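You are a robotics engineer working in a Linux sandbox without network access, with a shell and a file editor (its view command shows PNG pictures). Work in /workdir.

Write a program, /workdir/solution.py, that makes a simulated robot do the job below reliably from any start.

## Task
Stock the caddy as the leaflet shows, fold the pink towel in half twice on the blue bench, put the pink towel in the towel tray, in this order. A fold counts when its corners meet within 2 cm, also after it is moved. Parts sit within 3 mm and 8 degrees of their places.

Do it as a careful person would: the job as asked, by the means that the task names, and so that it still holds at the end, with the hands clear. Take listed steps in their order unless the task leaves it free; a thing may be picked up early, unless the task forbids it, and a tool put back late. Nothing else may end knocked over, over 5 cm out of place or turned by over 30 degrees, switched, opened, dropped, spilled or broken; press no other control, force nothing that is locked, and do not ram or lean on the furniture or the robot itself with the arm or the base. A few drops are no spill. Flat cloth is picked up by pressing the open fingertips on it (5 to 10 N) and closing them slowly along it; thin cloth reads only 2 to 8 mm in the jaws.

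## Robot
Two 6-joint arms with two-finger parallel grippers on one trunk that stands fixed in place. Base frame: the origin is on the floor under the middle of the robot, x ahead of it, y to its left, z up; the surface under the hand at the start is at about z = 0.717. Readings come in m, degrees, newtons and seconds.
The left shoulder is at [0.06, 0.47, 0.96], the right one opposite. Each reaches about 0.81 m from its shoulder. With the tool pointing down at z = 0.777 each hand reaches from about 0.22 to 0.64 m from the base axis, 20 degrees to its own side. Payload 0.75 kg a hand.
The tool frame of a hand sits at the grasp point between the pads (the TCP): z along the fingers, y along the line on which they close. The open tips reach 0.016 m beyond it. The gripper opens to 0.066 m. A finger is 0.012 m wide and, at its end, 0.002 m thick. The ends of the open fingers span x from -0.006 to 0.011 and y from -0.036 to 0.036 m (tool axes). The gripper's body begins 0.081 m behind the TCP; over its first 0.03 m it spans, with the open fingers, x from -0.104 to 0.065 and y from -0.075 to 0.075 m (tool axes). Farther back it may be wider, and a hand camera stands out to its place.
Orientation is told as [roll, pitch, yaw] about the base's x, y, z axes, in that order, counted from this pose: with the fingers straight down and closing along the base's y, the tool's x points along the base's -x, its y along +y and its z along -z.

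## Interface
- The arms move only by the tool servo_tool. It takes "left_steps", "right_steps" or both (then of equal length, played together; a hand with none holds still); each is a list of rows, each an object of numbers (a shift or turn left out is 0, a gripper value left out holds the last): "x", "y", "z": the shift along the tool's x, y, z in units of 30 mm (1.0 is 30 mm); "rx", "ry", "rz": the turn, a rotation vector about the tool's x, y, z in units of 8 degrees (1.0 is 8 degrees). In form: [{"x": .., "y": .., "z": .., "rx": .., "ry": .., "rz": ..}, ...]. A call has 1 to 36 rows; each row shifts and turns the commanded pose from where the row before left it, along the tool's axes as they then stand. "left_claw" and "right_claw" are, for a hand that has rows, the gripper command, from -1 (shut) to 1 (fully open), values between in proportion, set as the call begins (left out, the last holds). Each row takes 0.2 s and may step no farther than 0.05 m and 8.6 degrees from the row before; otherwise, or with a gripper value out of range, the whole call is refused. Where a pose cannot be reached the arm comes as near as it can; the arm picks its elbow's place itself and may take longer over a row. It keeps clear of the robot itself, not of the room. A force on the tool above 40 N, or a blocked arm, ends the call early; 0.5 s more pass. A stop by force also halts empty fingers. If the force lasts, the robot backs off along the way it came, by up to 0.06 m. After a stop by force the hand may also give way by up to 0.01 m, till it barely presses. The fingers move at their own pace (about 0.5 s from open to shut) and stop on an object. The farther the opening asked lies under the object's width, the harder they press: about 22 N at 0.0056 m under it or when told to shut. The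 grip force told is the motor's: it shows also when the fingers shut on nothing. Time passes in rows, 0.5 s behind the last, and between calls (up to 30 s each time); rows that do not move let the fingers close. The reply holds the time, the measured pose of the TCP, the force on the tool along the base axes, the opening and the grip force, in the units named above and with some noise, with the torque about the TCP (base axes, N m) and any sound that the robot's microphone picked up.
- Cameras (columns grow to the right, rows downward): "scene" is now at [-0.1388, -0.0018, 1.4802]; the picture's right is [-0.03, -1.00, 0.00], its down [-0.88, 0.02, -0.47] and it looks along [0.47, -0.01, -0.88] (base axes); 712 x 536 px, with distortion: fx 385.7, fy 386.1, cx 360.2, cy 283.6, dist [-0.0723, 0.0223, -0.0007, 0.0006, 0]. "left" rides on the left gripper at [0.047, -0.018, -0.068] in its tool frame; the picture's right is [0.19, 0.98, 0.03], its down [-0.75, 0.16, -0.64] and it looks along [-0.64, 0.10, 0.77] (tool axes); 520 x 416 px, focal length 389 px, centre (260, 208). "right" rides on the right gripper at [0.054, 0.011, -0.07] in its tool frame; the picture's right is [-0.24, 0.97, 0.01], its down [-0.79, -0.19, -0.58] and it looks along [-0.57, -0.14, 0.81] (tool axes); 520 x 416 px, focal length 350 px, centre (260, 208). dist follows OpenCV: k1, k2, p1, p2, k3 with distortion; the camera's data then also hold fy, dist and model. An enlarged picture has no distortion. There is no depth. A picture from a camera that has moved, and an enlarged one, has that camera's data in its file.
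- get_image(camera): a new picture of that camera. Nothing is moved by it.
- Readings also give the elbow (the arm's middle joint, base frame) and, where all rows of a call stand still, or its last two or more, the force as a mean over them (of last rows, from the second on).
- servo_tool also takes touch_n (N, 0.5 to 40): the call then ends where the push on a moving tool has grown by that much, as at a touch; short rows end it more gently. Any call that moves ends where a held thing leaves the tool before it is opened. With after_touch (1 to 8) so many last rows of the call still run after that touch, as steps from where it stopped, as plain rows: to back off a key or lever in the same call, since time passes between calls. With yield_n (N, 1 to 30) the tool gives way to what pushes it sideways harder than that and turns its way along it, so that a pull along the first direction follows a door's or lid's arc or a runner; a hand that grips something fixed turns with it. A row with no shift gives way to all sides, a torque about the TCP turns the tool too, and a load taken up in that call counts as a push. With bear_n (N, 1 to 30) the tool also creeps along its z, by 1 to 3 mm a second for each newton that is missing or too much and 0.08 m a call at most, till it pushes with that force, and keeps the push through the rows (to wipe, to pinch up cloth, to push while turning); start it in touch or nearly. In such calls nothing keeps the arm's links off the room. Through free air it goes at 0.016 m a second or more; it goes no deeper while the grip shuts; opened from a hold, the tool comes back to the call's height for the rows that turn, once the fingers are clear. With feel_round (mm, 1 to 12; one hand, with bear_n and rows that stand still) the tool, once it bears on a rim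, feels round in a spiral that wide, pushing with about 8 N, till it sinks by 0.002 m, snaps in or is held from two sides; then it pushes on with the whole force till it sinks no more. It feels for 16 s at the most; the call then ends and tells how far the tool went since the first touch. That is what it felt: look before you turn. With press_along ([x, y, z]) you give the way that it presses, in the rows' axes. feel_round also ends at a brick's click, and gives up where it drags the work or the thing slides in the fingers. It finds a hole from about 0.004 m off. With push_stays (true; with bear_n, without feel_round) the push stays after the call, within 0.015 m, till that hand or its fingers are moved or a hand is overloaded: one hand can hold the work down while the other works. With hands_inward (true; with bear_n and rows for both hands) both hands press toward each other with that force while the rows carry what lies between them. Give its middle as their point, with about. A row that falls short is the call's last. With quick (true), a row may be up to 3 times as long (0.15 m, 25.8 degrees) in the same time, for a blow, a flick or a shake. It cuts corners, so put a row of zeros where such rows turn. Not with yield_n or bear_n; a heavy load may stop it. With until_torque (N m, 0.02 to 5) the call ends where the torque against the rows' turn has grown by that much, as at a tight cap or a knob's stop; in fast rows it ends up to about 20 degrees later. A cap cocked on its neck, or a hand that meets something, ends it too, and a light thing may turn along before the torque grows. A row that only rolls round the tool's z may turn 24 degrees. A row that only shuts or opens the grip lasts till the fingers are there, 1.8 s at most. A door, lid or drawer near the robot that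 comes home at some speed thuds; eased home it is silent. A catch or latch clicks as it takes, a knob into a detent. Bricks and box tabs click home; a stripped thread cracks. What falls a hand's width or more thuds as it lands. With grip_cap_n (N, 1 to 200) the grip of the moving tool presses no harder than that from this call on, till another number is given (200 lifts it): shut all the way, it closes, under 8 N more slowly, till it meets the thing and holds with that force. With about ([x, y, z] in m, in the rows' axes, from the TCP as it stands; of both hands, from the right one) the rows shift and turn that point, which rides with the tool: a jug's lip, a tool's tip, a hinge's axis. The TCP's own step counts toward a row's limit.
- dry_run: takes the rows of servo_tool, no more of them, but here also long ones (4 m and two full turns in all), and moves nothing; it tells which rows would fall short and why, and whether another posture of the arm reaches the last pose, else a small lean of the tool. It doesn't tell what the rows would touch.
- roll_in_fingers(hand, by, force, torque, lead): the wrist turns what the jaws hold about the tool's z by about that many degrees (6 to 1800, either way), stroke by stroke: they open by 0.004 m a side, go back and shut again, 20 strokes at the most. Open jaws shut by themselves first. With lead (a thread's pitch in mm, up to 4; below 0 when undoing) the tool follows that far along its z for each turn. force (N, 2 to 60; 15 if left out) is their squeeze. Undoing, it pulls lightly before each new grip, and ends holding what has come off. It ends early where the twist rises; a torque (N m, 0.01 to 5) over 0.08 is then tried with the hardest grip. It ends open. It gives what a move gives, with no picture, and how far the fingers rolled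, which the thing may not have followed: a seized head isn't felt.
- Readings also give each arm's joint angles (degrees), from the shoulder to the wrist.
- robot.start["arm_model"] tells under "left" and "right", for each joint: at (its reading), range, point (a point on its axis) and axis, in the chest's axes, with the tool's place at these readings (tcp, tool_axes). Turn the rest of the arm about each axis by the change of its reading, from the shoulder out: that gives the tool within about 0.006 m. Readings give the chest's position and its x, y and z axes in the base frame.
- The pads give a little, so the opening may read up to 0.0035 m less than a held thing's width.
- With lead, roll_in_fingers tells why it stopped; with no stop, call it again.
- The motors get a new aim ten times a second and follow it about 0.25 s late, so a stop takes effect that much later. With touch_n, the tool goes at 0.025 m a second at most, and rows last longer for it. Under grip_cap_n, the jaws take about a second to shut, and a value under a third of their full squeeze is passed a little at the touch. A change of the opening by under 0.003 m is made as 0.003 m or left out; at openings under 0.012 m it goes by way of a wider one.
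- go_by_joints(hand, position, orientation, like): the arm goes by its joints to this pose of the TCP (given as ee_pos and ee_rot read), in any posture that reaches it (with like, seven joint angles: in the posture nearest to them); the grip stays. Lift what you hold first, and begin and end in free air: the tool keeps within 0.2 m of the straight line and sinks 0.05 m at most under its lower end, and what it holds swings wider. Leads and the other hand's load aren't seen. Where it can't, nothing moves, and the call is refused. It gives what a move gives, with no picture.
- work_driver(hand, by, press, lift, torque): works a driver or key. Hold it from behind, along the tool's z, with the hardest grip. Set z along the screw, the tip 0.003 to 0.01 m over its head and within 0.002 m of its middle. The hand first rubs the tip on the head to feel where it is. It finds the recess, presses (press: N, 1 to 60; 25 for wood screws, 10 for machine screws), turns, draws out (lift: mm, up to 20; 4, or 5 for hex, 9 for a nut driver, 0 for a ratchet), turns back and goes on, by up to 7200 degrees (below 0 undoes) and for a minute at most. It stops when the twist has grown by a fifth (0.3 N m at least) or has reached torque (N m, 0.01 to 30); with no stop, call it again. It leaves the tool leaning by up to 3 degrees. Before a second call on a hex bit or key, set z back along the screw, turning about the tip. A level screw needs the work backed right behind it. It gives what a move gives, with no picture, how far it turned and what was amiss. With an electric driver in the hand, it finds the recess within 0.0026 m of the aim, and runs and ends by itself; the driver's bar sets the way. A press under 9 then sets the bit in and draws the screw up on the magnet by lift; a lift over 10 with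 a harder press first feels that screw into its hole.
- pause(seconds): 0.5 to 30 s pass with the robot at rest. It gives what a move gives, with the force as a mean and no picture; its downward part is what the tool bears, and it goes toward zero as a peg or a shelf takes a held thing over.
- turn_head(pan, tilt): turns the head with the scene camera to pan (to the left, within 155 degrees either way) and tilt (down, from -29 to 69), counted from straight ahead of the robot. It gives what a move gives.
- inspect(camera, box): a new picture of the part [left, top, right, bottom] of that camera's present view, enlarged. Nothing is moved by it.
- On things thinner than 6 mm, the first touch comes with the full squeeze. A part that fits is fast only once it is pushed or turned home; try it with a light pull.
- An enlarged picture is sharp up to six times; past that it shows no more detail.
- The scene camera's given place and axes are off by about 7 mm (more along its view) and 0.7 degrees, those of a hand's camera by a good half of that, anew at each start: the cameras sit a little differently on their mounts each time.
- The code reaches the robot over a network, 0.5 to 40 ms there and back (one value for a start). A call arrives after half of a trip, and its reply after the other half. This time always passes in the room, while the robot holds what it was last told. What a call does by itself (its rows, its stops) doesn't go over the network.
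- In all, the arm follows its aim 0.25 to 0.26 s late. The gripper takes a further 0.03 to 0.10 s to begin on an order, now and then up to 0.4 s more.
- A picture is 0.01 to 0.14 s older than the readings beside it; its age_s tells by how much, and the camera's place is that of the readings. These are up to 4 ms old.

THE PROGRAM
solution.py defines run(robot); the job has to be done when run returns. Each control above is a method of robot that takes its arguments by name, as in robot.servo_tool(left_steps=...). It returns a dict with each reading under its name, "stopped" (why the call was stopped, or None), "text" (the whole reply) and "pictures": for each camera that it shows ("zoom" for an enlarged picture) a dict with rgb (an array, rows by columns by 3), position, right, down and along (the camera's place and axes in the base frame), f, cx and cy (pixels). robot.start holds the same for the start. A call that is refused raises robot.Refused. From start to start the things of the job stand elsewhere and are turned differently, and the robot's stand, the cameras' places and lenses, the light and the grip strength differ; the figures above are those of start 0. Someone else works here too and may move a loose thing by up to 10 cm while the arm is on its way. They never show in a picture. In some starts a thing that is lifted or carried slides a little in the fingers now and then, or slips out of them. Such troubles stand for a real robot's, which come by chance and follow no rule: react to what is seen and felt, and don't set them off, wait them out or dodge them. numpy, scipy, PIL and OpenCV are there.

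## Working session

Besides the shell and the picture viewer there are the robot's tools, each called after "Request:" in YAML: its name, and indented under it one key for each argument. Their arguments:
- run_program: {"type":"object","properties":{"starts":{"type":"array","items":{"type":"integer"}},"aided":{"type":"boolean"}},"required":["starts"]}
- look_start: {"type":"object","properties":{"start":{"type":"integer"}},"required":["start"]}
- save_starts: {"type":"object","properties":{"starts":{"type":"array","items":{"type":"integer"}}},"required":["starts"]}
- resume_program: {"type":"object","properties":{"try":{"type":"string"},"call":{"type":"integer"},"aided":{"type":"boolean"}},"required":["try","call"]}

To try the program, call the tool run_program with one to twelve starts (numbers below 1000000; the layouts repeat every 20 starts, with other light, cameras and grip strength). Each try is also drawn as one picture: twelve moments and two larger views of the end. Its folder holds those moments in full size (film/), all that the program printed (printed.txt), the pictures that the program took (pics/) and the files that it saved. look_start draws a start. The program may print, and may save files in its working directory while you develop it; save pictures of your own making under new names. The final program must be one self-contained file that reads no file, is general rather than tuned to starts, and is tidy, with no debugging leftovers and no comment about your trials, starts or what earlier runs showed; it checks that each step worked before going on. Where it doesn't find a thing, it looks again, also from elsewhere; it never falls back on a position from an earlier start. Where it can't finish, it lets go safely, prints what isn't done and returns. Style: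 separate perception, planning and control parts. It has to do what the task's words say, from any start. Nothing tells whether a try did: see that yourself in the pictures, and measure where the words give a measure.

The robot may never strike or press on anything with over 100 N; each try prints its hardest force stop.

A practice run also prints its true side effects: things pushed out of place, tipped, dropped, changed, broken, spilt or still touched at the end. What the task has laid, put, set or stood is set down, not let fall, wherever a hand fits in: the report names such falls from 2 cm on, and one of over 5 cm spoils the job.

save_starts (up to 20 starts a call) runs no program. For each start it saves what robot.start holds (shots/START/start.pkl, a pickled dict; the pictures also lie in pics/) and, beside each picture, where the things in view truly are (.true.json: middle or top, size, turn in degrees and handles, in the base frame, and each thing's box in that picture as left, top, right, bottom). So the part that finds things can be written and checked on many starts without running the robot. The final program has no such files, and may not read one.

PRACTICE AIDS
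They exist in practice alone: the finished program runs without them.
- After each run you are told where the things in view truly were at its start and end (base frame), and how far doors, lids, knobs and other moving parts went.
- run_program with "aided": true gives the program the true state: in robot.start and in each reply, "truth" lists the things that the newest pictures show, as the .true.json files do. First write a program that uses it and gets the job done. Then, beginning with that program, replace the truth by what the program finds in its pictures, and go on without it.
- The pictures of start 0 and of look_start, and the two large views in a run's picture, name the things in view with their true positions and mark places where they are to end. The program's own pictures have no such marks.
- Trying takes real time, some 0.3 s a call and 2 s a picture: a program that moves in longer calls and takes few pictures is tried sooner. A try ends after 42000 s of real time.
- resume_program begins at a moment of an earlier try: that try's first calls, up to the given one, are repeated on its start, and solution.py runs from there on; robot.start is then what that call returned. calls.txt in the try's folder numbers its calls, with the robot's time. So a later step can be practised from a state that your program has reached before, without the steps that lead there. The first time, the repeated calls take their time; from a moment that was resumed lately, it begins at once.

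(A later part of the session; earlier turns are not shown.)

```bash
cd /workdir && cat src/52_folding.py src/26_towel.py
```

```text
# Looks at the open towel: the target beside its middle, then distance, yaw, lean and roll.
LEFT_TOWEL_LOOKS = ((0, 0, 0.42, -75, 10, 0), (-0.1, 0.1, 0.30, -10, -20, 0),
                    (0.15, 0.15, 0.30, -30, 15, 0), (-0.1, -0.1, 0.35, -60, 15, 0))
RIGHT_TOWEL_LOOKS = ((0, 0, 0.40, 10, -15, 0), (-0.1, -0.15, 0.28, -30, -20, 0),
                     (-0.15, -0.05, 0.28, 70, -10, 0), (0.15, -0.15, 0.26, 30, 20, 0),
                     (0.1, 0.1, 0.42, 45, 20, -15), (-0.15, 0.15, 0.30, 70, 20, 0),
                     (0, 0, 0.36, 100, 5, 15), (-0.05, -0.1, 0.33, 35, -30, -10))
FULL_GRIP = 200


class Folding:
    """Folds the towel, first away from the robot with both hands, then to the left with the right
    hand, which also draws it into the tray."""

    def __init__(self, rig, bench, parts):
        self.rig, self.left, self.right = rig, rig.left, rig.right
        self.bench, self.parts = bench, parts
        self.cloth = self.tray = self.width = None

    def look_at(self, arm, target, *how):
        view = look_at(arm, target, *how, self.bench + 0.13)
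        view.clear = view.beside(self.parts)
        return view

    def survey(self, arm, likeness, near, above):
        """The whole outline of the towel or the tray, from as many looks as that takes."""
        target, views, outline = at_height(near, self.bench + above), [], None
        elsewhere = target + 0.16 * circle(5)
        for count in range(7):
            outward = np.degrees(bearing(target - arm.body.chain.shoulder))
            views.append(self.look_at(arm, target, 0.36, outward + (-35, 30, 0)[count % 3], -22, 0))
            outline = Chart(views, target[2]).outline(likeness)
            if outline is None:
                target = elsewhere[count % 5]
            elif len(outline.unseen) > 10:
                target = outline.unseen[len(outline.unseen) // 2]
            elif count:
                break
            else:
                target = outline.middle
        if outline is None:
            raise Failure("the towel or its tray was not found")
        note("survey", len(views), mm(outline.middle), mm(outline.size), np.degrees(outline.yaw), outline.fullness)
        return outline

    def find_cloth(self, layers):
        self.cloth = self.survey(self.right, pinkness, self.cloth.middle, 0.003 * layers)

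    def find_tray(self):
        near = self.tray.middle if self.tray else self.cloth.middle - 0.32 * self.cloth.left
        self.tray = self.survey(self.right, tealness, near, TRAY_RIM)

    def measure(self):
        """Finds the towel with the left arm, and calibrates the right arm on its corners."""
        left, right, level = self.left, self.right, self.bench + 0.003
        between_arms = (left.body.chain.shoulder + right.body.chain.shoulder) / 2 + [0.4, 0.05, 0]
        for _ in range(3):
            cloth = self.survey(left, pinkness, between_arms, 0.003)
            theirs = [self.look_at(left, apply(cloth.frame, [x, y, 0]), *how)
                      for x, y, *how in LEFT_TOWEL_LOOKS]
            left.move(parking_pose(left.body))
            colours = bench_colour(theirs[0]), bench_colour(self.look_at(right, cloth.middle, 0.4, 40, -5, 0))
            if all(colour is not None for colour in colours):
                right.balance = right.balance * colours[0] / colours[1]
            views = [self.look_at(right, apply(cloth.frame, [x, y, 0]), *how)
                     for x, y, *how in RIGHT_TOWEL_LOOKS]
            if calibrate_on_towel(right.body, views, theirs, cloth):
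                self.cloth = Chart(views, level).outline(pinkness)
                self.width = np.linalg.norm(self.cloth.corners[2] - self.cloth.corners[3]) + 0.003
                KEEP.update(left=left.body.errors, right=right.body.errors, right_balance=right.balance, bench=self.bench)
                return self.find_tray()
        raise Failure("the towel could not be measured")

    def check_hold(self, arms, pinch):
        if any(arm.opening() < pinch.least_gap for arm in arms):
            raise Failure("the towel is not in the hand")

    def pinch(self, hands, pinch, inward=np.zeros(3)):
        """Presses the open fingertips on the cloth at these poses, and shuts them slowly along it."""
        def lifted(height):
            return {arm: [shifted(hand, UP * height)] for arm, hand in hands.items()}

        for height, speed in ((0.05, 0.12), (0.02, 0.06), (0.007, 0.03)):
            self.rig.move(lifted(height), speed, opening=pinch.opening, grip_cap_n=FULL_GRIP)
        self.rig.move(lifted(0.0), 0.03, rest=2, pushes=dict.fromkeys(hands, pinch.press))
        for _ in range(2):
            lacking = {arm: np.clip(pinch.press - arm.read("force")[2], 0.0, 4.0) for arm in hands}
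            note("press", [(arm.read("force")[2], mm(apply(arm.where(), TIP) - apply(hands[arm], TIP))) for arm in hands])
            if max(lacking.values()) < 1.0:
                break
            self.rig.play({arm: [arm.harder(lacking[arm])] * 3 for arm in hands}, None)
        step = pinch.opening / 16 * inward
        for share in (0.75, 0.5, 0.25, 0.0):
            self.rig.play({arm: [shifted(arm.command, n * step * (share > 0)) for n in (1, 2)] for arm in hands},
                          share * pinch.opening)
        note("closed", [(arm.read("force")[2], mm(apply(arm.where(), TIP) - apply(hands[arm], TIP))) for arm in hands])
        hands = {arm: shifted(hand, 6 * step) for arm, hand in hands.items()}
        self.rig.move(lifted(0.015), 0.03, rest=2, opening=0.0)
        note("gap", [arm.opening() for arm in hands])
        self.check_hold(hands, pinch)

    def carry(self, stops, pinch, speed=0.06, rest=1):
        """Takes the held cloth through the stops, one at a time."""
        for poses in zip(*stops.values()):
            for _ in range(2):
                whole = self.rig.move({arm: [T] for arm, T in zip(stops, poses)}, speed, rest)
                self.check_hold(stops, pinch)
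                if whole:
                    break

    def edge_in(self, view, layers, expected, way, band=0.012):
        """Where a view shows the towel's edge that faces this way near this point, or None."""
        expected = at_height(expected, self.bench + CLOTH_THICKNESS * layers)
        outline = Chart([view], expected[2]).outline(pinkness, expected)
        edge = outline.edge(expected, way, band) if outline else None
        return at_height(edge, self.bench) if outline and outline.shows(edge) else None

    def confirm_edge(self, view, layers, expected, way, band=0.012):
        edge = self.edge_in(view, layers, expected, way, band)
        if edge is None or flat_distance(edge, expected) > 0.018:
            raise Failure("the towel is not where it was")
        return edge

    def fold_away(self):
        cloth, pinch = self.cloth, CORNER_PINCH
        ahead, sides = cloth.ahead, {self.left: 1, self.right: -1}
        yaws = {arm: cloth.yaw - side * np.pi / 2 for arm, side in sides.items()}
        corners = dict(zip(sides, cloth.corners))
        self.rig.move({arm: [tips_at(corners[arm] + 0.015 * ahead + 0.05 * side * cloth.left + UP * 0.13, yaws[arm])]
                       for arm, side in sides.items()}, rest=4, opening=FULL_OPENING)
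        points, margins = {}, {}
        for arm, side in sides.items():
            view, outward = arm.look(), side * cloth.left
            front = self.confirm_edge(view, 1, corners[arm] - 0.025 * outward, -ahead)
            corner = self.confirm_edge(view, 1, front + 0.025 * (ahead + outward), outward) - 0.025 * ahead
            note("corner", mm(corner - corners[arm]), mm(corner - tc()[(1 - side) // 2]))
            margins[arm] = margin_clear_of(self.tray, corner, ahead, -outward)
            points[arm] = corner + pinch.inset * ahead - margins[arm] * outward
        hands = {arm: tips_at(points[arm] + UP * pinch.height, yaws[arm]) for arm in sides}
        self.pinch(hands, pinch)
        aside = shift_clear_of(self.tray, cloth) * cloth.left
        self.carry({arm: [shifted(hand, aside + 0.05 * ahead + UP * 0.1), shifted(hand, aside + 0.02 * ahead + UP * 0.21)]
                    for arm, hand in hands.items()}, pinch, 0.08, 3)
        ends = {}
        for arm, side in sides.items():
            view, inward = arm.look(), -side * cloth.left
            expected = points[arm] + aside + 0.121 * ahead
            edges = [(self.edge_in(view, 1, expected + along * inward, ahead), along) for along in (0.01, 0.035, 0.06, 0.085)]
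            beyond = [(edge - expected) @ ahead - 0.07 * (along + margins[arm]) for edge, along in edges if edge is not None]
            beyond = np.median([0.0, *beyond])
            truth = at_height(tc()[(5 + side) // 2], self.bench)
            note("far", mm(beyond), sum(e is not None for e, _ in edges), mm((expected + beyond * ahead - margins[arm] * inward - truth) @ cloth.frame[:3, :3]))
            ends[arm] = expected + (beyond - pinch.flap + 0.002) * ahead + LAYER_LEAD * cloth.left

        def way(*stations):
            return {arm: fold_way(arm.body, ends[arm], yaws[arm], ahead, stations) for arm in sides}

        self.carry(way((0.115, 0.129), (0.055, 0.074), (0.0, 0.018)), pinch)
        self.rig.move(way((0.0, 0.018)), rest=4, opening=0.04)
        self.rig.move(way((0.0, 0.13)), 0.07, opening=FULL_OPENING)
        note("FOLD1", mm((tc()[[0, 1]] - tc()[[3, 2]]) @ cloth.frame[:3, :3]))
        self.left.move(parking_pose(self.left.body))
        self.find_cloth(2)

    def pinch_right_edge(self, pinch, layers):
        """Pinches the middle of the cloth's right edge; the point on the bench where that was."""
        arm, cloth = self.right, self.cloth
        expected = at_height(cloth.edge(cloth.middle + 0.003 * cloth.ahead, -cloth.left), self.bench)
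        arm.move(reaching(arm.body, tips_at(expected - 0.06 * cloth.ahead + UP * 0.11, cloth.yaw)),
                 rest=4, opening=FULL_OPENING)
        edge = self.confirm_edge(arm.look(), layers, expected, -cloth.left, 0.03)
        note("edge", mm((edge - expected) @ cloth.left), mm((edge - tc()[2]) @ cloth.frame[:3, :3]))
        point = edge + pinch.inset * cloth.left
        hand = tilted(tips_at(point + UP * pinch.height, cloth.yaw), KEEP["roll"] * cloth.ahead)
        self.pinch({arm: reaching(arm.body, hand, True)}, pinch, cloth.left * KEEP["gather"][layers - 2])
        return point

    def fold_left(self):
        arm, cloth, pinch = self.right, self.cloth, END_PINCH
        point = self.pinch_right_edge(pinch, 2)
        self.carry({arm: fold_way(arm.body, point, cloth.yaw, cloth.left, ((-0.04, 0.105), (0.0, 0.185)))},
                   pinch, 0.08, 3)
        view = self.look_at(self.left, cloth.middle + 0.02 * cloth.left, 0.4, -70, 8, 0)
        far = self.edge_in(view, 2, point + 0.145 * cloth.left + 0.03 * cloth.ahead, cloth.left, 0.03)
        side = self.edge_in(view, 2, far - 0.02 * cloth.left + 0.045 * cloth.ahead, cloth.ahead)
        note("end", mm((far - tc()[[0, 3]]) @ cloth.left), mm((side - tc()[[0, 3]]) @ cloth.ahead), mm((tc()[3] - point) @ cloth.frame[:3, :3]))
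        margin = (cloth.edge(point, cloth.ahead) - point) @ cloth.ahead
        end = side - margin * cloth.ahead - (pinch.flap - 0.025) * cloth.left

        def way(*stations):
            return {arm: fold_way(arm.body, end, cloth.yaw, cloth.left, stations)}

        self.carry(way((0.10, 0.135), (0.05, 0.087), (0.003, 0.042), (0.0, 0.028)), pinch)
        self.rig.move(way((-0.0145, 0.028)), 0.04, 0, opening=0.037)
        self.rig.move(way((-0.029, 0.028)), 0.04, 0, opening=FULL_OPENING)
        self.rig.move(way((-0.06, 0.036), (-0.07, 0.12)), 0.05)
        note("FOLD2", gap4(cloth.ahead))
        self.left.move(parking_pose(self.left.body))
        self.find_cloth(4)

    def put_in_tray(self):
        arm, pinch = self.right, SPINE_PINCH
        self.find_tray()
        point = self.pinch_right_edge(pinch, 3)
        lift = KEEP.get("lift", 0.06)
        stops = way_into_tray(arm.body, self.cloth, self.tray, self.bench + TRAY_FLOOR, lift)
        stops = [reaching(arm.body, tips_at(point + UP * (lift + 0.003), self.cloth.yaw)), *stops]
        self.carry({arm: [tilted(T, -T[:3, 0] * KEEP["drag_roll"] * k) for T, k in zip(stops, (1, 1, 1, .4))]}, pinch, 0.05)
        arm.grip(0.05, rest=4)
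        arm.move(reaching(arm.body, shifted(stops[-1], UP * 0.1)), speed=0.06, opening=FULL_OPENING)
        note("LAID", gap4(heading(yaw_of(stops[-1]))))
        self.cloth = self.survey(arm, pinkness, self.tray.middle, 0.016)
        yaw = yaw_of(stops[-1]); yaw += wrap(self.cloth.yaw - yaw, np.pi / 2); X, Y = heading(yaw), heading(yaw + np.pi / 2)
        for h in (0.018, 0.014):
            start = at_height(self.cloth.middle + 0.045 * X + 0.015 * Y, self.bench + TRAY_FLOOR + h); c0 = tc()[3]
            for d, up, v in ((0, .04, .17), (0, .015, .05), (0, 0, .03), (.025, 0, .03), (.025, .04, .05)):
                arm.move(reaching(arm.body, tips_at(start + d * Y + UP * up, yaw)), speed=v, opening=0.016, free=up > 0)
                if not up: f = arm.read("force")[2], mm(apply(arm.where(), TIP)[2] - start[2])
            note("STROKE", h, f, gap4(X), mm((tc()[3] - c0) @ Y))
        note("in tray", mm(apply(inverse(pose(self.tray.middle, turn(UP * yaw_of(stops[-1])))), self.cloth.middle)), mm(self.tray.distance_to(self.cloth.points).max()))

# ======================================================================
# Perception: the towel and the tray
# ======================================================================

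def pinkness(view):
    """From zero to one: how much each pixel looks like the towel; glare makes it paler."""
    hsv = view.hsv
    least = np.where(view.glare[..., 0], 0.05, 0.12)
    return (hue_match(hsv, 325, 48) * np.clip((hsv[..., 1] - least) / 0.08, 0, 1)
            * (hsv[..., 2] > 0.25) * ~view.glare[..., 1]).astype(np.float32)


def tealness(view):
    hsv = view.hsv
    return hue_match(hsv, 180, 17) * np.clip((hsv[..., 1] - 0.4) / 0.1, 0, 1) * (hsv[..., 2] > 0.15)


def largest_patch(mask):
    labels, count = ndimage.label(mask)
    return labels == 1 + np.argmax(np.bincount(labels.ravel())[1:]) if count else mask


class Chart:
    """What several views show of one level, as seen from straight above."""
    CELL = 0.0015

    def __init__(self, views, height):
        self.views = views
        self.grid = plane_grid(pose([0.47, -0.05, height]), 0.36, 0.6, self.CELL)
        self.pixels = [view.project(self.grid) for view in views]
        self.weights = []
        for view, pixels in zip(views, self.pixels):
            rays = view.camera[:3, 3] - self.grid
            self.weights.append(sample(view.clear, pixels) * rays[..., 2] ** 2 / (rays ** 2).sum(-1) ** 2)

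    def outline(self, likeness, near=None):
        """The largest patch of one look, anywhere or in the neighbourhood of a point; or None."""
        alike = sum(weight * sample(likeness(view), pixels)
                    for view, pixels, weight in zip(self.views, self.pixels, self.weights))
        known = sum(self.weights) > 0
        if near is not None:
            known &= np.linalg.norm(self.grid - near, axis=-1) < 0.06
        mask = ndimage.binary_opening(known & (alike > 0.5 * sum(self.weights)))
        patch = ndimage.binary_fill_holes(largest_patch(mask))
        if patch.sum() < 150:
            return None
        return Outline(self.grid[patch],
                       self.grid[ndimage.binary_dilation(patch, iterations=3) & ~known & ~patch])


# The ways out of a rectangle to its corners: near left, near right, far right, far left.
DIAGONALS = np.array([[-1.0, 1, 0], [-1, -1, 0], [1, -1, 0], [1, 1, 0]])


class Outline:
    """A flat thing: the points that it covers, those beside it that no view showed, and the
    least rectangle round it, whose x points more or less ahead."""

    def __init__(self, points, unseen):
        self.points, self.unseen = points, unseen
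        angle = np.radians(cv2.minAreaRect(np.float32(points[:, :2]))[2])
        self.yaw = wrap(angle, np.pi / 2)
        rotation = turn(UP * self.yaw)
        local = points @ rotation
        self.middle = rotation @ (local.max(0) + local.min(0)) / 2
        self.frame = pose(self.middle, rotation)
        self.ahead, self.left = rotation.T[:2]
        self.size = np.ptp(local, axis=0)[:2]
        self.fullness = len(points) * Chart.CELL ** 2 / self.size.prod()
        self.outward = unit(DIAGONALS @ rotation.T)
        self.corners = points[np.argmax(points @ self.outward.T, 0)]

    def edge(self, start, way, band=0.012):
        """Where a line from this point, along this way, leaves the thing for good."""
        offsets = self.points - start
        reaches = np.sort(offsets[np.abs(offsets @ np.cross(UP, way)) < band] @ way)
        outermost = round(band / Chart.CELL)
        return start + way * (reaches[-outermost] if len(reaches) > 4 * outermost else np.nan)

    def shows(self, point):
        """Whether the outline is seen at this point, rather than cut off by a view's end."""
        return np.isfinite(point).all() and np.sum(np.linalg.norm(self.unseen - point, axis=1) < 0.008) < 12

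    def distance_to(self, points):
        """How far points are beside the rectangle; negative inside it."""
        beyond = np.abs(apply(inverse(self.frame), points)[..., :2]) - self.size / 2
        return np.linalg.norm(np.maximum(beyond, 0), axis=-1) + np.minimum(beyond.max(-1), 0)


def bench_colour(view):
    """The bench's blue beside the towel, by which one camera's colours are matched to the other's."""
    towel = largest_patch(pinkness(view) > 0.5)
    distance = ndimage.distance_transform_edt(~towel)
    bench = ((abs(distance - 25) < 15) & (hue_match(view.hsv, 215, 22) > 0.4)
             & (view.hsv[..., 1] > 0.2) & (view.hsv[..., 1] < 0.58) & (view.hsv[..., 2] > 0.3))
    return np.median(view.rgb[bench], 0) if bench.sum() > 300 else None


def corner_pixel(view, expected, outward):
    """Where a view shows this corner of the flat towel, or None."""
    pink = pinkness(view)
    contours = cv2.findContours(np.uint8(pink > 0.5), cv2.RETR_EXTERNAL, cv2.CHAIN_APPROX_NONE)[0]
    pixels = np.vstack([np.zeros((0, 2))] + [c[:, 0] for c in contours if cv2.contourArea(c) > 1200])
    offsets = view.on_level(pixels, expected[2]) - expected
    near = np.linalg.norm(offsets, axis=1) < 0.12
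    if not near.any():
        return None
    pixel = pixels[near][np.argmax(offsets[near] @ outward)]
    around = view.project(view.on_level(pixel, expected[2]) + 0.012 * circle(48)[None])
    if sample(view.clear, around).min() < 0.99 or not 0.19 < sample(pink, around).mean() < 0.35:
        return None
    redness = cv2.GaussianBlur(np.maximum(view.rgb[..., 0] - view.rgb[..., 1], -25), (0, 0), 0.7)
    return cv2.cornerSubPix(redness, np.float32([[pixel]]), (7, 7), (1, 1),
                            (cv2.TERM_CRITERIA_COUNT, 10, 0))[0, 0].astype(float)


def corner_sightings(views, cloth):
    return [(view, [number], pixel, 0.7) for view in views for number in range(4)
            if (pixel := corner_pixel(view, cloth.corners[number], cloth.outward[number])) is not None]


def calibrate_on_towel(body, views, other_views, cloth):
    """Calibrates an arm on the towel's corners, which the other, calibrated arm has seen too.

    That also tells the one thing that the other arm could not find alone: its first joint's offset.
    False if the corners were not seen well enough."""
    other = other_views[0].body
    axis = pose(other.chain.points[0])
    sightings, theirs = corner_sightings(views, cloth), corner_sightings(other_views, cloth)
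    note("sightings", len(sightings), len(theirs))
    if len(sightings) < 6 or len(theirs) < 3:
        return False

    def swing(z):
        return axis @ pose(np.zeros(3), turn(other.chain.axes[0] * z[0])) @ inverse(axis)

    def corners(z):
        return cloth.corners + z[1:].reshape(4, 3)

    def their_misses(z):
        return np.ravel([(view.project(corners(z)[which]) - pixel) / (2 * noise)
                         for view, which, pixel, noise in theirs])

    z, miss = calibrate(body, views, sightings, lambda z: apply(swing(z), corners(z)),
                        [JOINT_SPREAD[0]] + [0.01, 0.01, 0.002] * 4, their_misses)
    note("corners", miss, z[1:] * 1e3, np.abs(their_misses(z)).max())
    if miss > 2.5:
        body.errors = np.zeros(12)
        return False
    other.errors[0] += z[0]
    return True
```

```bash
cd /workdir && cat src/50_task.py src/30_plan.py cache.py ex2.py
```

```text
# ======================================================================
# The job
# ======================================================================

# Distance, yaw, lean and roll of the looks at the caddy that calibrate the left arm.
CALIBRATION_LOOKS = ((0.40, 0, 10, 0), (0.30, -70, 0, 0), (0.27, -40, -18, 0), (0.30, 0, -8, -18),
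                     (0.24, 0, 0, 0), (0.27, 80, -8, 0), (0.33, 35, 10, 10))
# The same for looks at the board, each after its target in the caddy's frame.
BOARD_LOOKS = ((-0.17, 0.0, 0.40, 0, -22, 0), (-0.22, 0.06, 0.33, 0, -25, 6),
               (-0.22, -0.06, 0.33, 0, -25, -6), (-0.14, 0.0, 0.34, -40, 0, 0))
PART_GRIP = 18
# Where a part is tried, relative to the middle of its hole.
ENTRY_TRIES = (*np.zeros((3, 3)), *(0.0018 * circle(4)), *(0.003 * circle(6)))


def look_at(arm, target, distance, yaw, lean, roll, lowest):
    """Takes the camera to a view of the target, the hand no lower than this, and looks."""
    T = viewpoint(arm.body, target, distance, yaw, lean, roll)
    T[2, 3] = max(T[2, 3], lowest)
    arm.move(within_reach(arm.body, T), rest=4)
    return arm.look()


def search_caddy(arm, view, height, scale=1.0):
    """A view that shows the caddy, this one or another, and the caddy as it is seen there."""
    lookouts = [pose([0.33, y, height + 0.3], hand_rotation(0.0, np.radians(lean)))
                for lean in (-5, -25) for y in (0.32, 0.2, 0.44, 0.0)]
    while True:
        caddy = find_caddy(view, height, scale)
        if caddy:
            return view, caddy
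        if not lookouts:
            raise Failure("the caddy was not found")
        arm.move(within_reach(arm.body, lookouts.pop(0)), rest=4)
        view = arm.look()


class Stocking:
    """Fills the caddy with one arm."""

    def __init__(self, arm):
        self.arm, self.body = arm, arm.body
        self.caddy, self.loose, self.filled = None, [], []

    def seated(self):
        return [self.caddy.part_in(hole) for hole in self.filled]

    def parts(self):
        return self.loose + self.seated()

    def clear_height(self):
        """Above the tops of all parts."""
        return self.caddy.board_height + 0.080 * self.caddy.scale + 0.014

    def measure(self):
        """Finds the caddy and the parts, and calibrates the arm on them."""
        arm, height = self.arm, TOLD_BENCH_HEIGHT + 0.03
        for farther in (0.0, 0.03, -0.02):
            view, caddy = search_caddy(arm, arm.look(), height)
            arm.balance = arm.balance * board_balance(view, caddy)
            middle = view.on_level(view.project(caddy.frame[:3, 3]), height)
            views = [look_at(arm, middle, distance + farther, *angles, height + 0.12)
                     for distance, *angles in CALIBRATION_LOOKS]
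            found = [(v, v.project(seen.point(RING_CENTRES)))
                     for v in (view, *views) if (seen := find_caddy(v, height))]
            if len(found) < 6:
                continue
            self.caddy, miss = calibrate_on_caddy(self.body, views, found, caddy)
            note("calib", len(found), miss, np.degrees(self.body.errors[:6]), self.body.errors[6:] * 1e3, self.caddy.scale, self.caddy.frame[:3, 3] * 1e3)
            if miss < 2.0:
                board_views = self.survey()
                self.caddy, miss = calibrate_on_caddy(self.body, views + board_views, found,
                                                      self.caddy, self.loose)
                note("calib", len(found), miss, np.degrees(self.body.errors[:6]), self.body.errors[6:] * 1e3, self.caddy.scale, self.caddy.frame[:3, 3] * 1e3)
                KEEP['left'] = self.body.errors; KEEP['caddy'] = (self.caddy.frame, self.caddy.scale); KEEP['left_balance'] = arm.balance
                return self.read_board(board_views)
            self.body.errors = np.zeros(12)
        raise Failure("the caddy could not be measured")

    def find_caddy_again(self):
        """After somebody has moved it."""
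        caddy = self.caddy
        for distance in (0.42, 0.28):
            view = look_at(self.arm, caddy.point([0.03, 0, 0]), distance, 0, -10, 0,
                           self.clear_height() + 0.09)
            view, seen = search_caddy(self.arm, view, caddy.top, caddy.scale)
            middle = view.on_level(view.project(seen.frame[:3, 3]), caddy.top)
            caddy = levelled(Caddy(pose(middle, seen.frame[:3, :3]), caddy.scale))
        self.caddy = caddy

    def survey(self):
        yaw = np.degrees(bearing(self.caddy.frame[:3, 0]))
        views = [look_at(self.arm, apply(self.caddy.frame, [x, y, 0]), distance, yaw + turned, *tilt,
                         self.clear_height() + 0.04)
                 for x, y, distance, turned, *tilt in BOARD_LOOKS]
        self.read_board(views)
        return views

    def read_board(self, views):
        wanted = [KINDS[hole[0]] for hole in HOLES if hole not in self.filled]
        self.loose = find_parts(views, self.caddy, wanted, self.seated())

    def over(self, T, below=0.0):
        """The pose lifted clear of the parts' tops; what is held hangs this far below the tips."""
        return shifted(T, UP * max(0.0, self.clear_height() + below - apply(T, TIP)[2]))

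    def run(self):
        self.measure()
        for step in LEAFLET_STEPS:
            setbacks = 0
            while holes := [h for h in HOLES if KINDS[h[0]] in step and h not in self.filled]:
                try:
                    self.transfer(*plan_step(self.body, self.caddy, holes, self.loose, self.seated())[1:])
                except Failure as failure:
                    note("FAIL", failure)
                    self.arm.grip(self.arm.opening() + 0.008)
                    self.arm.move(self.over(self.arm.where()), speed=0.08)
                    self.arm.grip(FULL_OPENING)
                    setbacks += 1
                    if setbacks > 3:
                        raise
                    self.survey()

    def transfer(self, part, hole):
        if part is None:
            raise Failure("a part was not found")
        self.loose.remove(part)
        part, grasp = self.approach(part, hole)
        held = self.take(part, grasp)
        held = self.carry(held, grasp, hole)
        held = self.enter(held, grasp, hole)
        self.set_down(held, grasp, hole)
        self.check_seat(hole)
        self.filled.append(hole)

    def approach(self, part, hole):
        """Looks at the part from close by, and plans the grasp on what is seen."""
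        grasp = plan_grasp(self.body, part, self.caddy.seat(hole), self.parts())
        hover = self.over(drawn_back(hand_on(part, grasp.take_yaw, grasp.lean)))
        self.arm.move(hover, rest=3, opening=FULL_OPENING)
        fit = fit_part(part, [self.arm.look()], standing_freedom(part.kind), self.parts())
        note(part.kind.name, np.degrees([grasp.take_yaw, grasp.set_yaw, grasp.lean]).round(), "hover", fit.agreeing, fit.sought, (fit.part.foot - part.foot) * 1e3)
        if fit.share < 0.4:
            raise Failure(f"the {part.kind.name} is not where it was")
        return fit.part, plan_grasp(self.body, fit.part, self.caddy.seat(hole), self.parts())

    def take(self, part, grasp):
        arm, hand = self.arm, hand_on(part, grasp.take_yaw, grasp.lean)
        arm.move(self.over(hand), opening=opening_for(part, hand, TAKING_PLAY))
        over = part.foot[2] + part.height + 0.005 - apply(hand, TIP)[2]
        arm.lower(hand, (over + 0.012, over, 0.007, 0.0))
        note("at grasp", np.array(arm.miss(hand, TIP)) * 1e3)
        arm.grip(0.0, rest=4, grip_cap_n=PART_GRIP)
        return self.see_in_hand(part.at(inverse(arm.where()) @ part.frame), arm.look())

    def check_hold(self, held):
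        if not -0.005 < self.arm.opening() - held.width(np.eye(4)) < 0.003:
            raise Failure(f"the {held.kind.name} is not in the hand")

    def see_in_hand(self, held, view):
        self.check_hold(held)
        fit = fit_held_part(held, view, self.parts())
        new = fit.part
        note("in hand", fit.agreeing, fit.sought, "heart", (new.heart - held.heart) * 1e3, "foot", (new.foot - held.foot) * 1e3, "tilt", np.degrees((view.tool @ new.frame)[:2, 2]))
        return fit.part if fit.share > 0.3 else held

    def hand_for(self, held, grasp, hole):
        """The hand's pose with the held part seated in its hole."""
        seat = self.caddy.seat(hole)
        turned = grasp.set_yaw - yaw_of(seat @ inverse(held.frame))
        if any(held.kind.core):
            turned -= wrap(turned, np.pi)
        return seat @ pose(np.zeros(3), turn(UP * turned)) @ inverse(held.frame)

    def carry(self, held, grasp, hole):
        arm, below = self.arm, np.linalg.norm(held.foot - TIP)
        arm.move(self.over(arm.where(), below), speed=0.06, rest=0)
        for _ in range(3):
            self.check_hold(held)
            arm.move(self.over(drawn_back(self.hand_for(held, grasp, hole)), below), rest=3)
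            view = arm.look()
            held = self.see_in_hand(held, view)
            caddy = track_caddy(view, self.caddy, self.seated(),
                                [held.at(view.tool @ held.frame), *self.loose])
            if caddy:
                self.caddy = caddy
                arm.move(self.over(self.hand_for(held, grasp, hole), below))
                return held
            self.find_caddy_again()
        raise Failure("the caddy is not where it was seen")

    def enter(self, held, grasp, hole):
        """Brings the part's foot into the mouth of its hole; on the rim, lifts and tries again."""
        arm, depth = self.arm, HOLE_DEPTH * self.caddy.scale
        arm.lower(self.hand_for(held, grasp, hole), depth + np.array([0.035, 0.016]))
        for aside in ENTRY_TRIES:
            held = self.see_in_hand(held, arm.look())
            rim = shifted(self.hand_for(held, grasp, hole), aside + UP * depth)
            arm.lower(rim, (0.004,))
            for _ in range(3):
                self.check_hold(held)
                short = arm.press(shifted(rim, -0.007 * UP), held.foot)
                note("entering", (apply(arm.where(), held.foot) - apply(rim, held.foot)) * 1e3, arm.read("force"))
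                if short < 0.003:
                    break
            held = self.see_in_hand(held, arm.look())
            if apply(arm.where(), held.foot)[2] < self.caddy.top - 0.004:
                return held
            arm.move(shifted(arm.where(), 0.014 * UP), speed=0.05)
        raise Failure(f"the {held.kind.name} does not go into its hole")

    def set_down(self, held, grasp, hole):
        arm, home = self.arm, self.hand_for(held, grasp, hole)
        for _ in range(4):
            short = arm.press(shifted(home, -0.002 * UP), held.foot)
            note("home", (apply(arm.where(), held.foot) - apply(home, held.foot)) * 1e3, arm.read("force"))
            if short < 0.004:
                break
        arm.grip(opening_for(held, np.eye(4), RELEASE_PLAY), rest=3)
        arm.move(shifted(home, UP * 0.012), speed=0.04)
        arm.move(self.over(home), speed=0.08)

    def check_seat(self, hole):
        self.arm.move(drawn_back(self.arm.where()), rest=4, opening=FULL_OPENING)
        part = self.caddy.part_in(hole)
        fit = fit_part(part, [self.arm.look()], [0.004, 0.004, 0.003, 0, 0, 0], self.parts())
        note("seated", fit.agreeing, fit.sought, (fit.part.foot - part.foot) * 1e3)


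# ======================================================================
# Planning: where to look from
# ======================================================================

def viewpoint(body, target, distance, yaw, lean, roll=0.0):
    """The hand pose (angles in degrees) whose camera sees the target between the fingertips."""
    rotation = hand_rotation(*np.radians([yaw, lean])) @ turn([np.radians(roll), 0.0, 0.0])
    eye = body.mount()[:3, 3]
    return pose(target - rotation @ (eye + distance * unit(TIP - eye)), rotation)


def within_reach(body, T):
    """The pose, or the nearest to it on the way to an easy one that the arm does reach."""
    shoulder = body.chain.shoulder
    outward = bearing(T[:3, 3] - shoulder)
    easy = pose([*(shoulder + 0.35 * heading(outward))[:2], min(T[2, 3], shoulder[2] + 0.05)],
                hand_rotation(outward))
    for share in np.linspace(0, 1, 21):
        if body.reaches(between(T, easy, share), 0.03):
            return between(T, easy, share)
    return easy


def drawn_back(T):
    """A pose from which the camera has in view what lies under the fingers at this one."""
    return shifted(T, -0.035 * heading(yaw_of(T)))


def parking_pose(body):
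    """High beside the own shoulder, clear of the work and of the other arm."""
    shoulder = body.chain.shoulder
    return pose(shoulder + [0.25, 0.06 * np.sign(shoulder[1]), 0.06], hand_rotation(0.0))


# ======================================================================
# Planning: how to take a part and how to set it in
# ======================================================================

# The gap between a finger and the part before the grip and after it.
TAKING_PLAY, RELEASE_PLAY = 0.006, 0.003
AMPLE_ROOM = 0.012


@dataclass
class Grasp:
    """The hand's yaw where it takes a part and where it sets it in, and its lean at both."""
    take_yaw: float
    set_yaw: float
    lean: float
    merit: float


def hand_points(body, opening):
    """Points on the fingers' edges and round the camera, in the tool frame."""
    points = []
    for side in (-1, 1):
        sections = finger_corners(opening, side).reshape(-1, 2, 2, 3)
        across = np.linspace(sections[:, 0], sections[:, 1], 5, axis=1)
        points += [np.linspace(a, b, n) for a, b, n in zip(across, across[1:], (14, 5, 4))]
    box = np.array(list(product((-0.023, 0, 0.023), (-0.023, 0, 0.023), (-0.025, 0.004))))
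    return np.concatenate([p.reshape(-1, 3) for p in points] + [apply(body.mount(), box)])


def hand_on(part, yaw, lean):
    """The hand's pose with its fingertips on a part's sides."""
    rotation = hand_rotation(yaw, lean)
    point = apply(part.frame, UP * part.kind.grip_height * part.scale / 1000)
    return pose(point - rotation @ TIP, rotation)


def opening_for(part, hand, play):
    return min(part.width(hand) + 2 * play, FULL_OPENING)


def best_yaw(body, part, lean, quarter, play, others):
    """The merit and yaw of the reachable grip that leaves most room to the other parts.

    A box is gripped across one of its two axes, which quarter names."""
    natural = bearing(part.foot - body.chain.shoulder)
    yaws = natural + np.radians(np.arange(-110, 111, 10))
    if any(part.kind.core):
        yaws = bearing(part.frame[:3, quarter]) + np.pi * np.arange(-2, 3)
        yaws = yaws[np.abs(yaws - natural) < np.radians(125)]
    hands = [hand_on(part, yaw, lean) for yaw in yaws]
    points = hand_points(body, opening_for(part, hands[0], play))
    points = np.array([apply(hand, points) for hand in hands])
    room = np.full(len(yaws), AMPLE_ROOM)
    for other in others:
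        if flat_distance(other.foot, part.foot) < 0.16:
            room = np.minimum(room, other.distance_to(points).min(1))
    merits = room - 0.002 * np.abs(yaws - natural)
    for n in np.argsort(-merits):
        if body.reaches(hands[n]):
            return merits[n], yaws[n]
    return -1.0, natural


def plan_grasp(body, part, seat, others):
    grasps = []
    for lean, quarter in product(np.radians([0, 8, 16, 26]), range(1 + any(part.kind.core))):
        take, take_yaw = best_yaw(body, part, lean, quarter, TAKING_PLAY, others)
        put, set_yaw = best_yaw(body, part.at(seat), lean, quarter, RELEASE_PLAY, others)
        merit = 0.8 * min(take, put) + 0.2 * max(take, put) - 0.008 * lean
        grasps.append(Grasp(take_yaw, set_yaw, lean, merit))
    return max(grasps, key=lambda grasp: grasp.merit)


def plan_step(body, caddy, holes, loose, seated):
    """Of one step of the leaflet, the part and hole to do first: (merit, part, hole)."""
    choices = [(-np.inf if holes else AMPLE_ROOM, None, None)]
    for hole, part in product(holes, loose):
        if part.kind.colour == hole[0]:
            rest, seat = without(loose, part), caddy.seat(hole)
            now = plan_grasp(body, part, seat, rest + seated).merit
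            later = plan_step(body, caddy, without(holes, hole), rest, seated + [part.at(seat)])[0]
            choices.append((min(now, max(later, -1.0)) + 0.01 * now, part, hole))
    return max(choices, key=lambda choice: choice[0])


CACHE={(0.3377, 0.3385, 1.0276): {'n': 0, 'left': [0.010653485534988478, 0.00484111388973382, -0.0018623339282080405, -0.029435969081482792, 0.006692918124632526, -0.006577626215066645, -0.003464025110803024, -0.0008674850726441164, 0.006056780973180003, 0.0015294700927016935, -0.0037190026948825646, -0.004926377091564069], 'right': [0.02926035272136163, 0.008109015848412771, 0.0021256996767986818, -0.08493242817669258, -0.01817390564682255, -0.05549977415700299, -0.0007615397898703581, 0.0019289771433712553, -0.003005029690309204, 0.006458090362616572, 0.0007192463067490338, -0.0014004994336359188], 'lb': [1.3425423346601428, 1.2503052503052503, 1.141759297378894], 'rb': [1.0778156518936157, 1.062759518623352, 1.103055477142334], 'bench': 0.716545683898216, 'off': [-0.0004999999999996951, -2.420980083073232e-14, 0.0]}, (0.3644, 0.2043, 0.9697): {'n': 2, 'left': [0.005385587948984079, 0.0009572576500353852, -0.0036403095444660183, -0.026463344629135924, -0.00719731907829118, -0.028239009088472208, 0.0007086389593928417, -0.0006330618883591985, -0.0033492339433261534, -0.0017309252983216182, -0.002867021373931844, -0.005374299984875828], 'right': [-0.042256845515144595, -0.006282807050877531, 0.007992613518209703, 0.11501715246803054, -0.023832011410044113, 0.01178299614670501, 0.0005357157208456669, -0.000723019812269275, 0.0006461035356774054, 0.004457764334774435, -0.0017116449047061561, 0.003103485981753554], 'lb': [0.8389261744966443, 0.775390440132513, 0.7451191115887515], 'rb': [1.0334597826004028, 0.9382224082946777, 1.0166455507278442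], 'bench': 0.71283899570254, 'off': [0.006000000000000394, 0.002499999999979059, 0.0]}, (0.3142, 0.163, 1.056): {'n': 13, 'left': [0.023363645871729306, 0.006294249119327938, -0.0016615175868609946, -0.0635454774041921, -0.02647987645110719, 0.012774725590693784, -0.0010759703919705603, -0.0013844335171753212, 0.00768533316710811, 0.003225386494762621, -0.00962519664189131, -0.00038986906448789456], 'right': [0.004302645770671959, 0.0062411875606488984, -0.0013312190719570547, -0.019828829668555616, -0.013403538690600215, -0.026959740758559635, 0.0006581538304285534, 0.002383150888604113, 0.013633088693047243, -0.0044012606020385195, 0.004026144932214604, -6.092555540769749e-05], 'lb': [1.324174459985103, 1.279437747083801, 1.3542079938149154], 'rb': [1.0758917331695557, 1.054351568222046, 1.132033348083496], 'bench': 0.723100436400927, 'off': [0.0030000000000003357, -0.0002500000000208863, 0.0]}, (0.339, 0.2449, 1.0513): {'n': 14, 'left': [-0.013344320271282226, -0.0002850982038050118, -0.0021995637376444944, 0.0412827822255959, 0.02357747451401196, -0.015200433690871533, -0.0014304640775447636, 0.001064089063669632, 0.009097007511096336, -0.0018755622488388073, -0.0037212083314248656, 0.00439710086476091], 'right': [0.012336819303420878, -0.0003905171770821654, 0.006453070741320462, -0.04702092569809906, 0.00654207482753005, -0.021326695086023598, 0.0013852929549935072, 0.0005046753236095417, 0.005831974839447062, -0.0004819931143920141, -0.0069974857159159016, -0.0007035847058431105], 'lb': [0.7631403224267862, 0.7399846438733572, 0.7316758135303962], 'rb': [0.7694472670555115, 0.7883496284484863, 0.8487439155578613], 'bench': 0.7204544265538122, 'off': [-0.0017499999999996685, -0.00225000000002383, 0.0]}, (0.4093, 0.3625, 1.0497): {'n': 16, 'left': [0.02313447153766362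, 0.0042550061739623024, -0.004872655935378818, -0.07402481987748696, -0.01824443894681807, 0.0342693552212145, 0.004586575254222677, -0.0004797110150794202, -0.008407541646669212, 0.006363916684709141, 0.002327650177621372, -0.00043426338912957773], 'right': [-0.02118475833107066, 0.00023106313988413465, -0.0021189958151761478, 0.054032727991456114, -0.01693719383038693, 0.0339662875182711, 0.004740637086297807, 0.0031692988198408867, -0.0004898724535607183, -0.0031232333729777906, -0.006729580170611096, 0.002074889298855797], 'lb': [1.0141987829614605, 1.019301656427405, 0.9222540909783709], 'rb': [0.6644750833511353, 0.5696097612380981, 0.5320696830749512], 'bench': 0.721767403658607, 'off': [0.009000000000000313, 0.0008749999999765126, 0.0]}, (0.3211, 0.2679, 1.0729): {'n': 19, 'left': [0.007882533575979725, 0.0016188078220895207, 0.0069769696201637844, -0.002872256162778318, -0.02772199478819364, 0.038920785164357756, -0.0014784438766874079, 0.0005338650255153384, 0.004454588857292707, 4.545262055369945e-05, -0.003550625669044933, 0.005442876418978177], 'right': [-0.02147372300808849, 0.005328709704753295, -0.004402620635681489, 0.029046897324501646, 0.041141401566875326, 0.03311320566390932, 0.001847104574709505, 0.0016788689937841563, -0.004577347653946924, -0.003714828198260412, 1.1388305780537732e-06, 0.0025636561274419], 'lb': [0.86803200868032, 0.8769000214086919, 0.9358830146231721], 'rb': [0.907941460609436, 0.9461289644241333, 0.9807540774345398], 'bench': 0.7250898839824131, 'off': [0.0015000000000003344, -0.004125000000024144, 0.0]}}
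def cached(robot):
    rig=Rig(robot);p=np.array(robot.start['left_ee_pos']);c=CACHE[min(CACHE,key=lambda k:np.linalg.norm(p-k))]
    rig.left.body.errors=np.array(c['left']);rig.right.body.errors=np.array(c['right']);rig.left.balance=np.array(c['lb']);rig.right.balance=np.array(c['rb'])
    KEEP.update(left=rig.left.body.errors,right=rig.right.body.errors,left_balance=rig.left.balance,right_balance=rig.right.balance,bench=c['bench'],off=np.array(c['off']))
    return rig,c['n'],c['bench'],np.array(c['off'])
def snap(robot,centre,half=.22):
    p=robot.start['pictures']['scene'];R=np.array([p['right'],p['down'],p['along']])
    c=(np.array(centre)+DIAGONALS*half-p['position'])@R.T;px=c[:,:2]/c[:,2:]*p['f']+[p['cx'],p['cy']]
    h,w=p['rgb'].shape[:2];lo=np.maximum(px.min(0),0);hi=np.minimum(px.max(0),[w,h])
    robot.inspect(camera='scene',box=[int(x) for x in (*lo,*hi)])
def run(robot):
    rig=Rig(robot)
    rig.right.move(parking_pose(rig.right.body))
    Stocking(rig.left).run()
```

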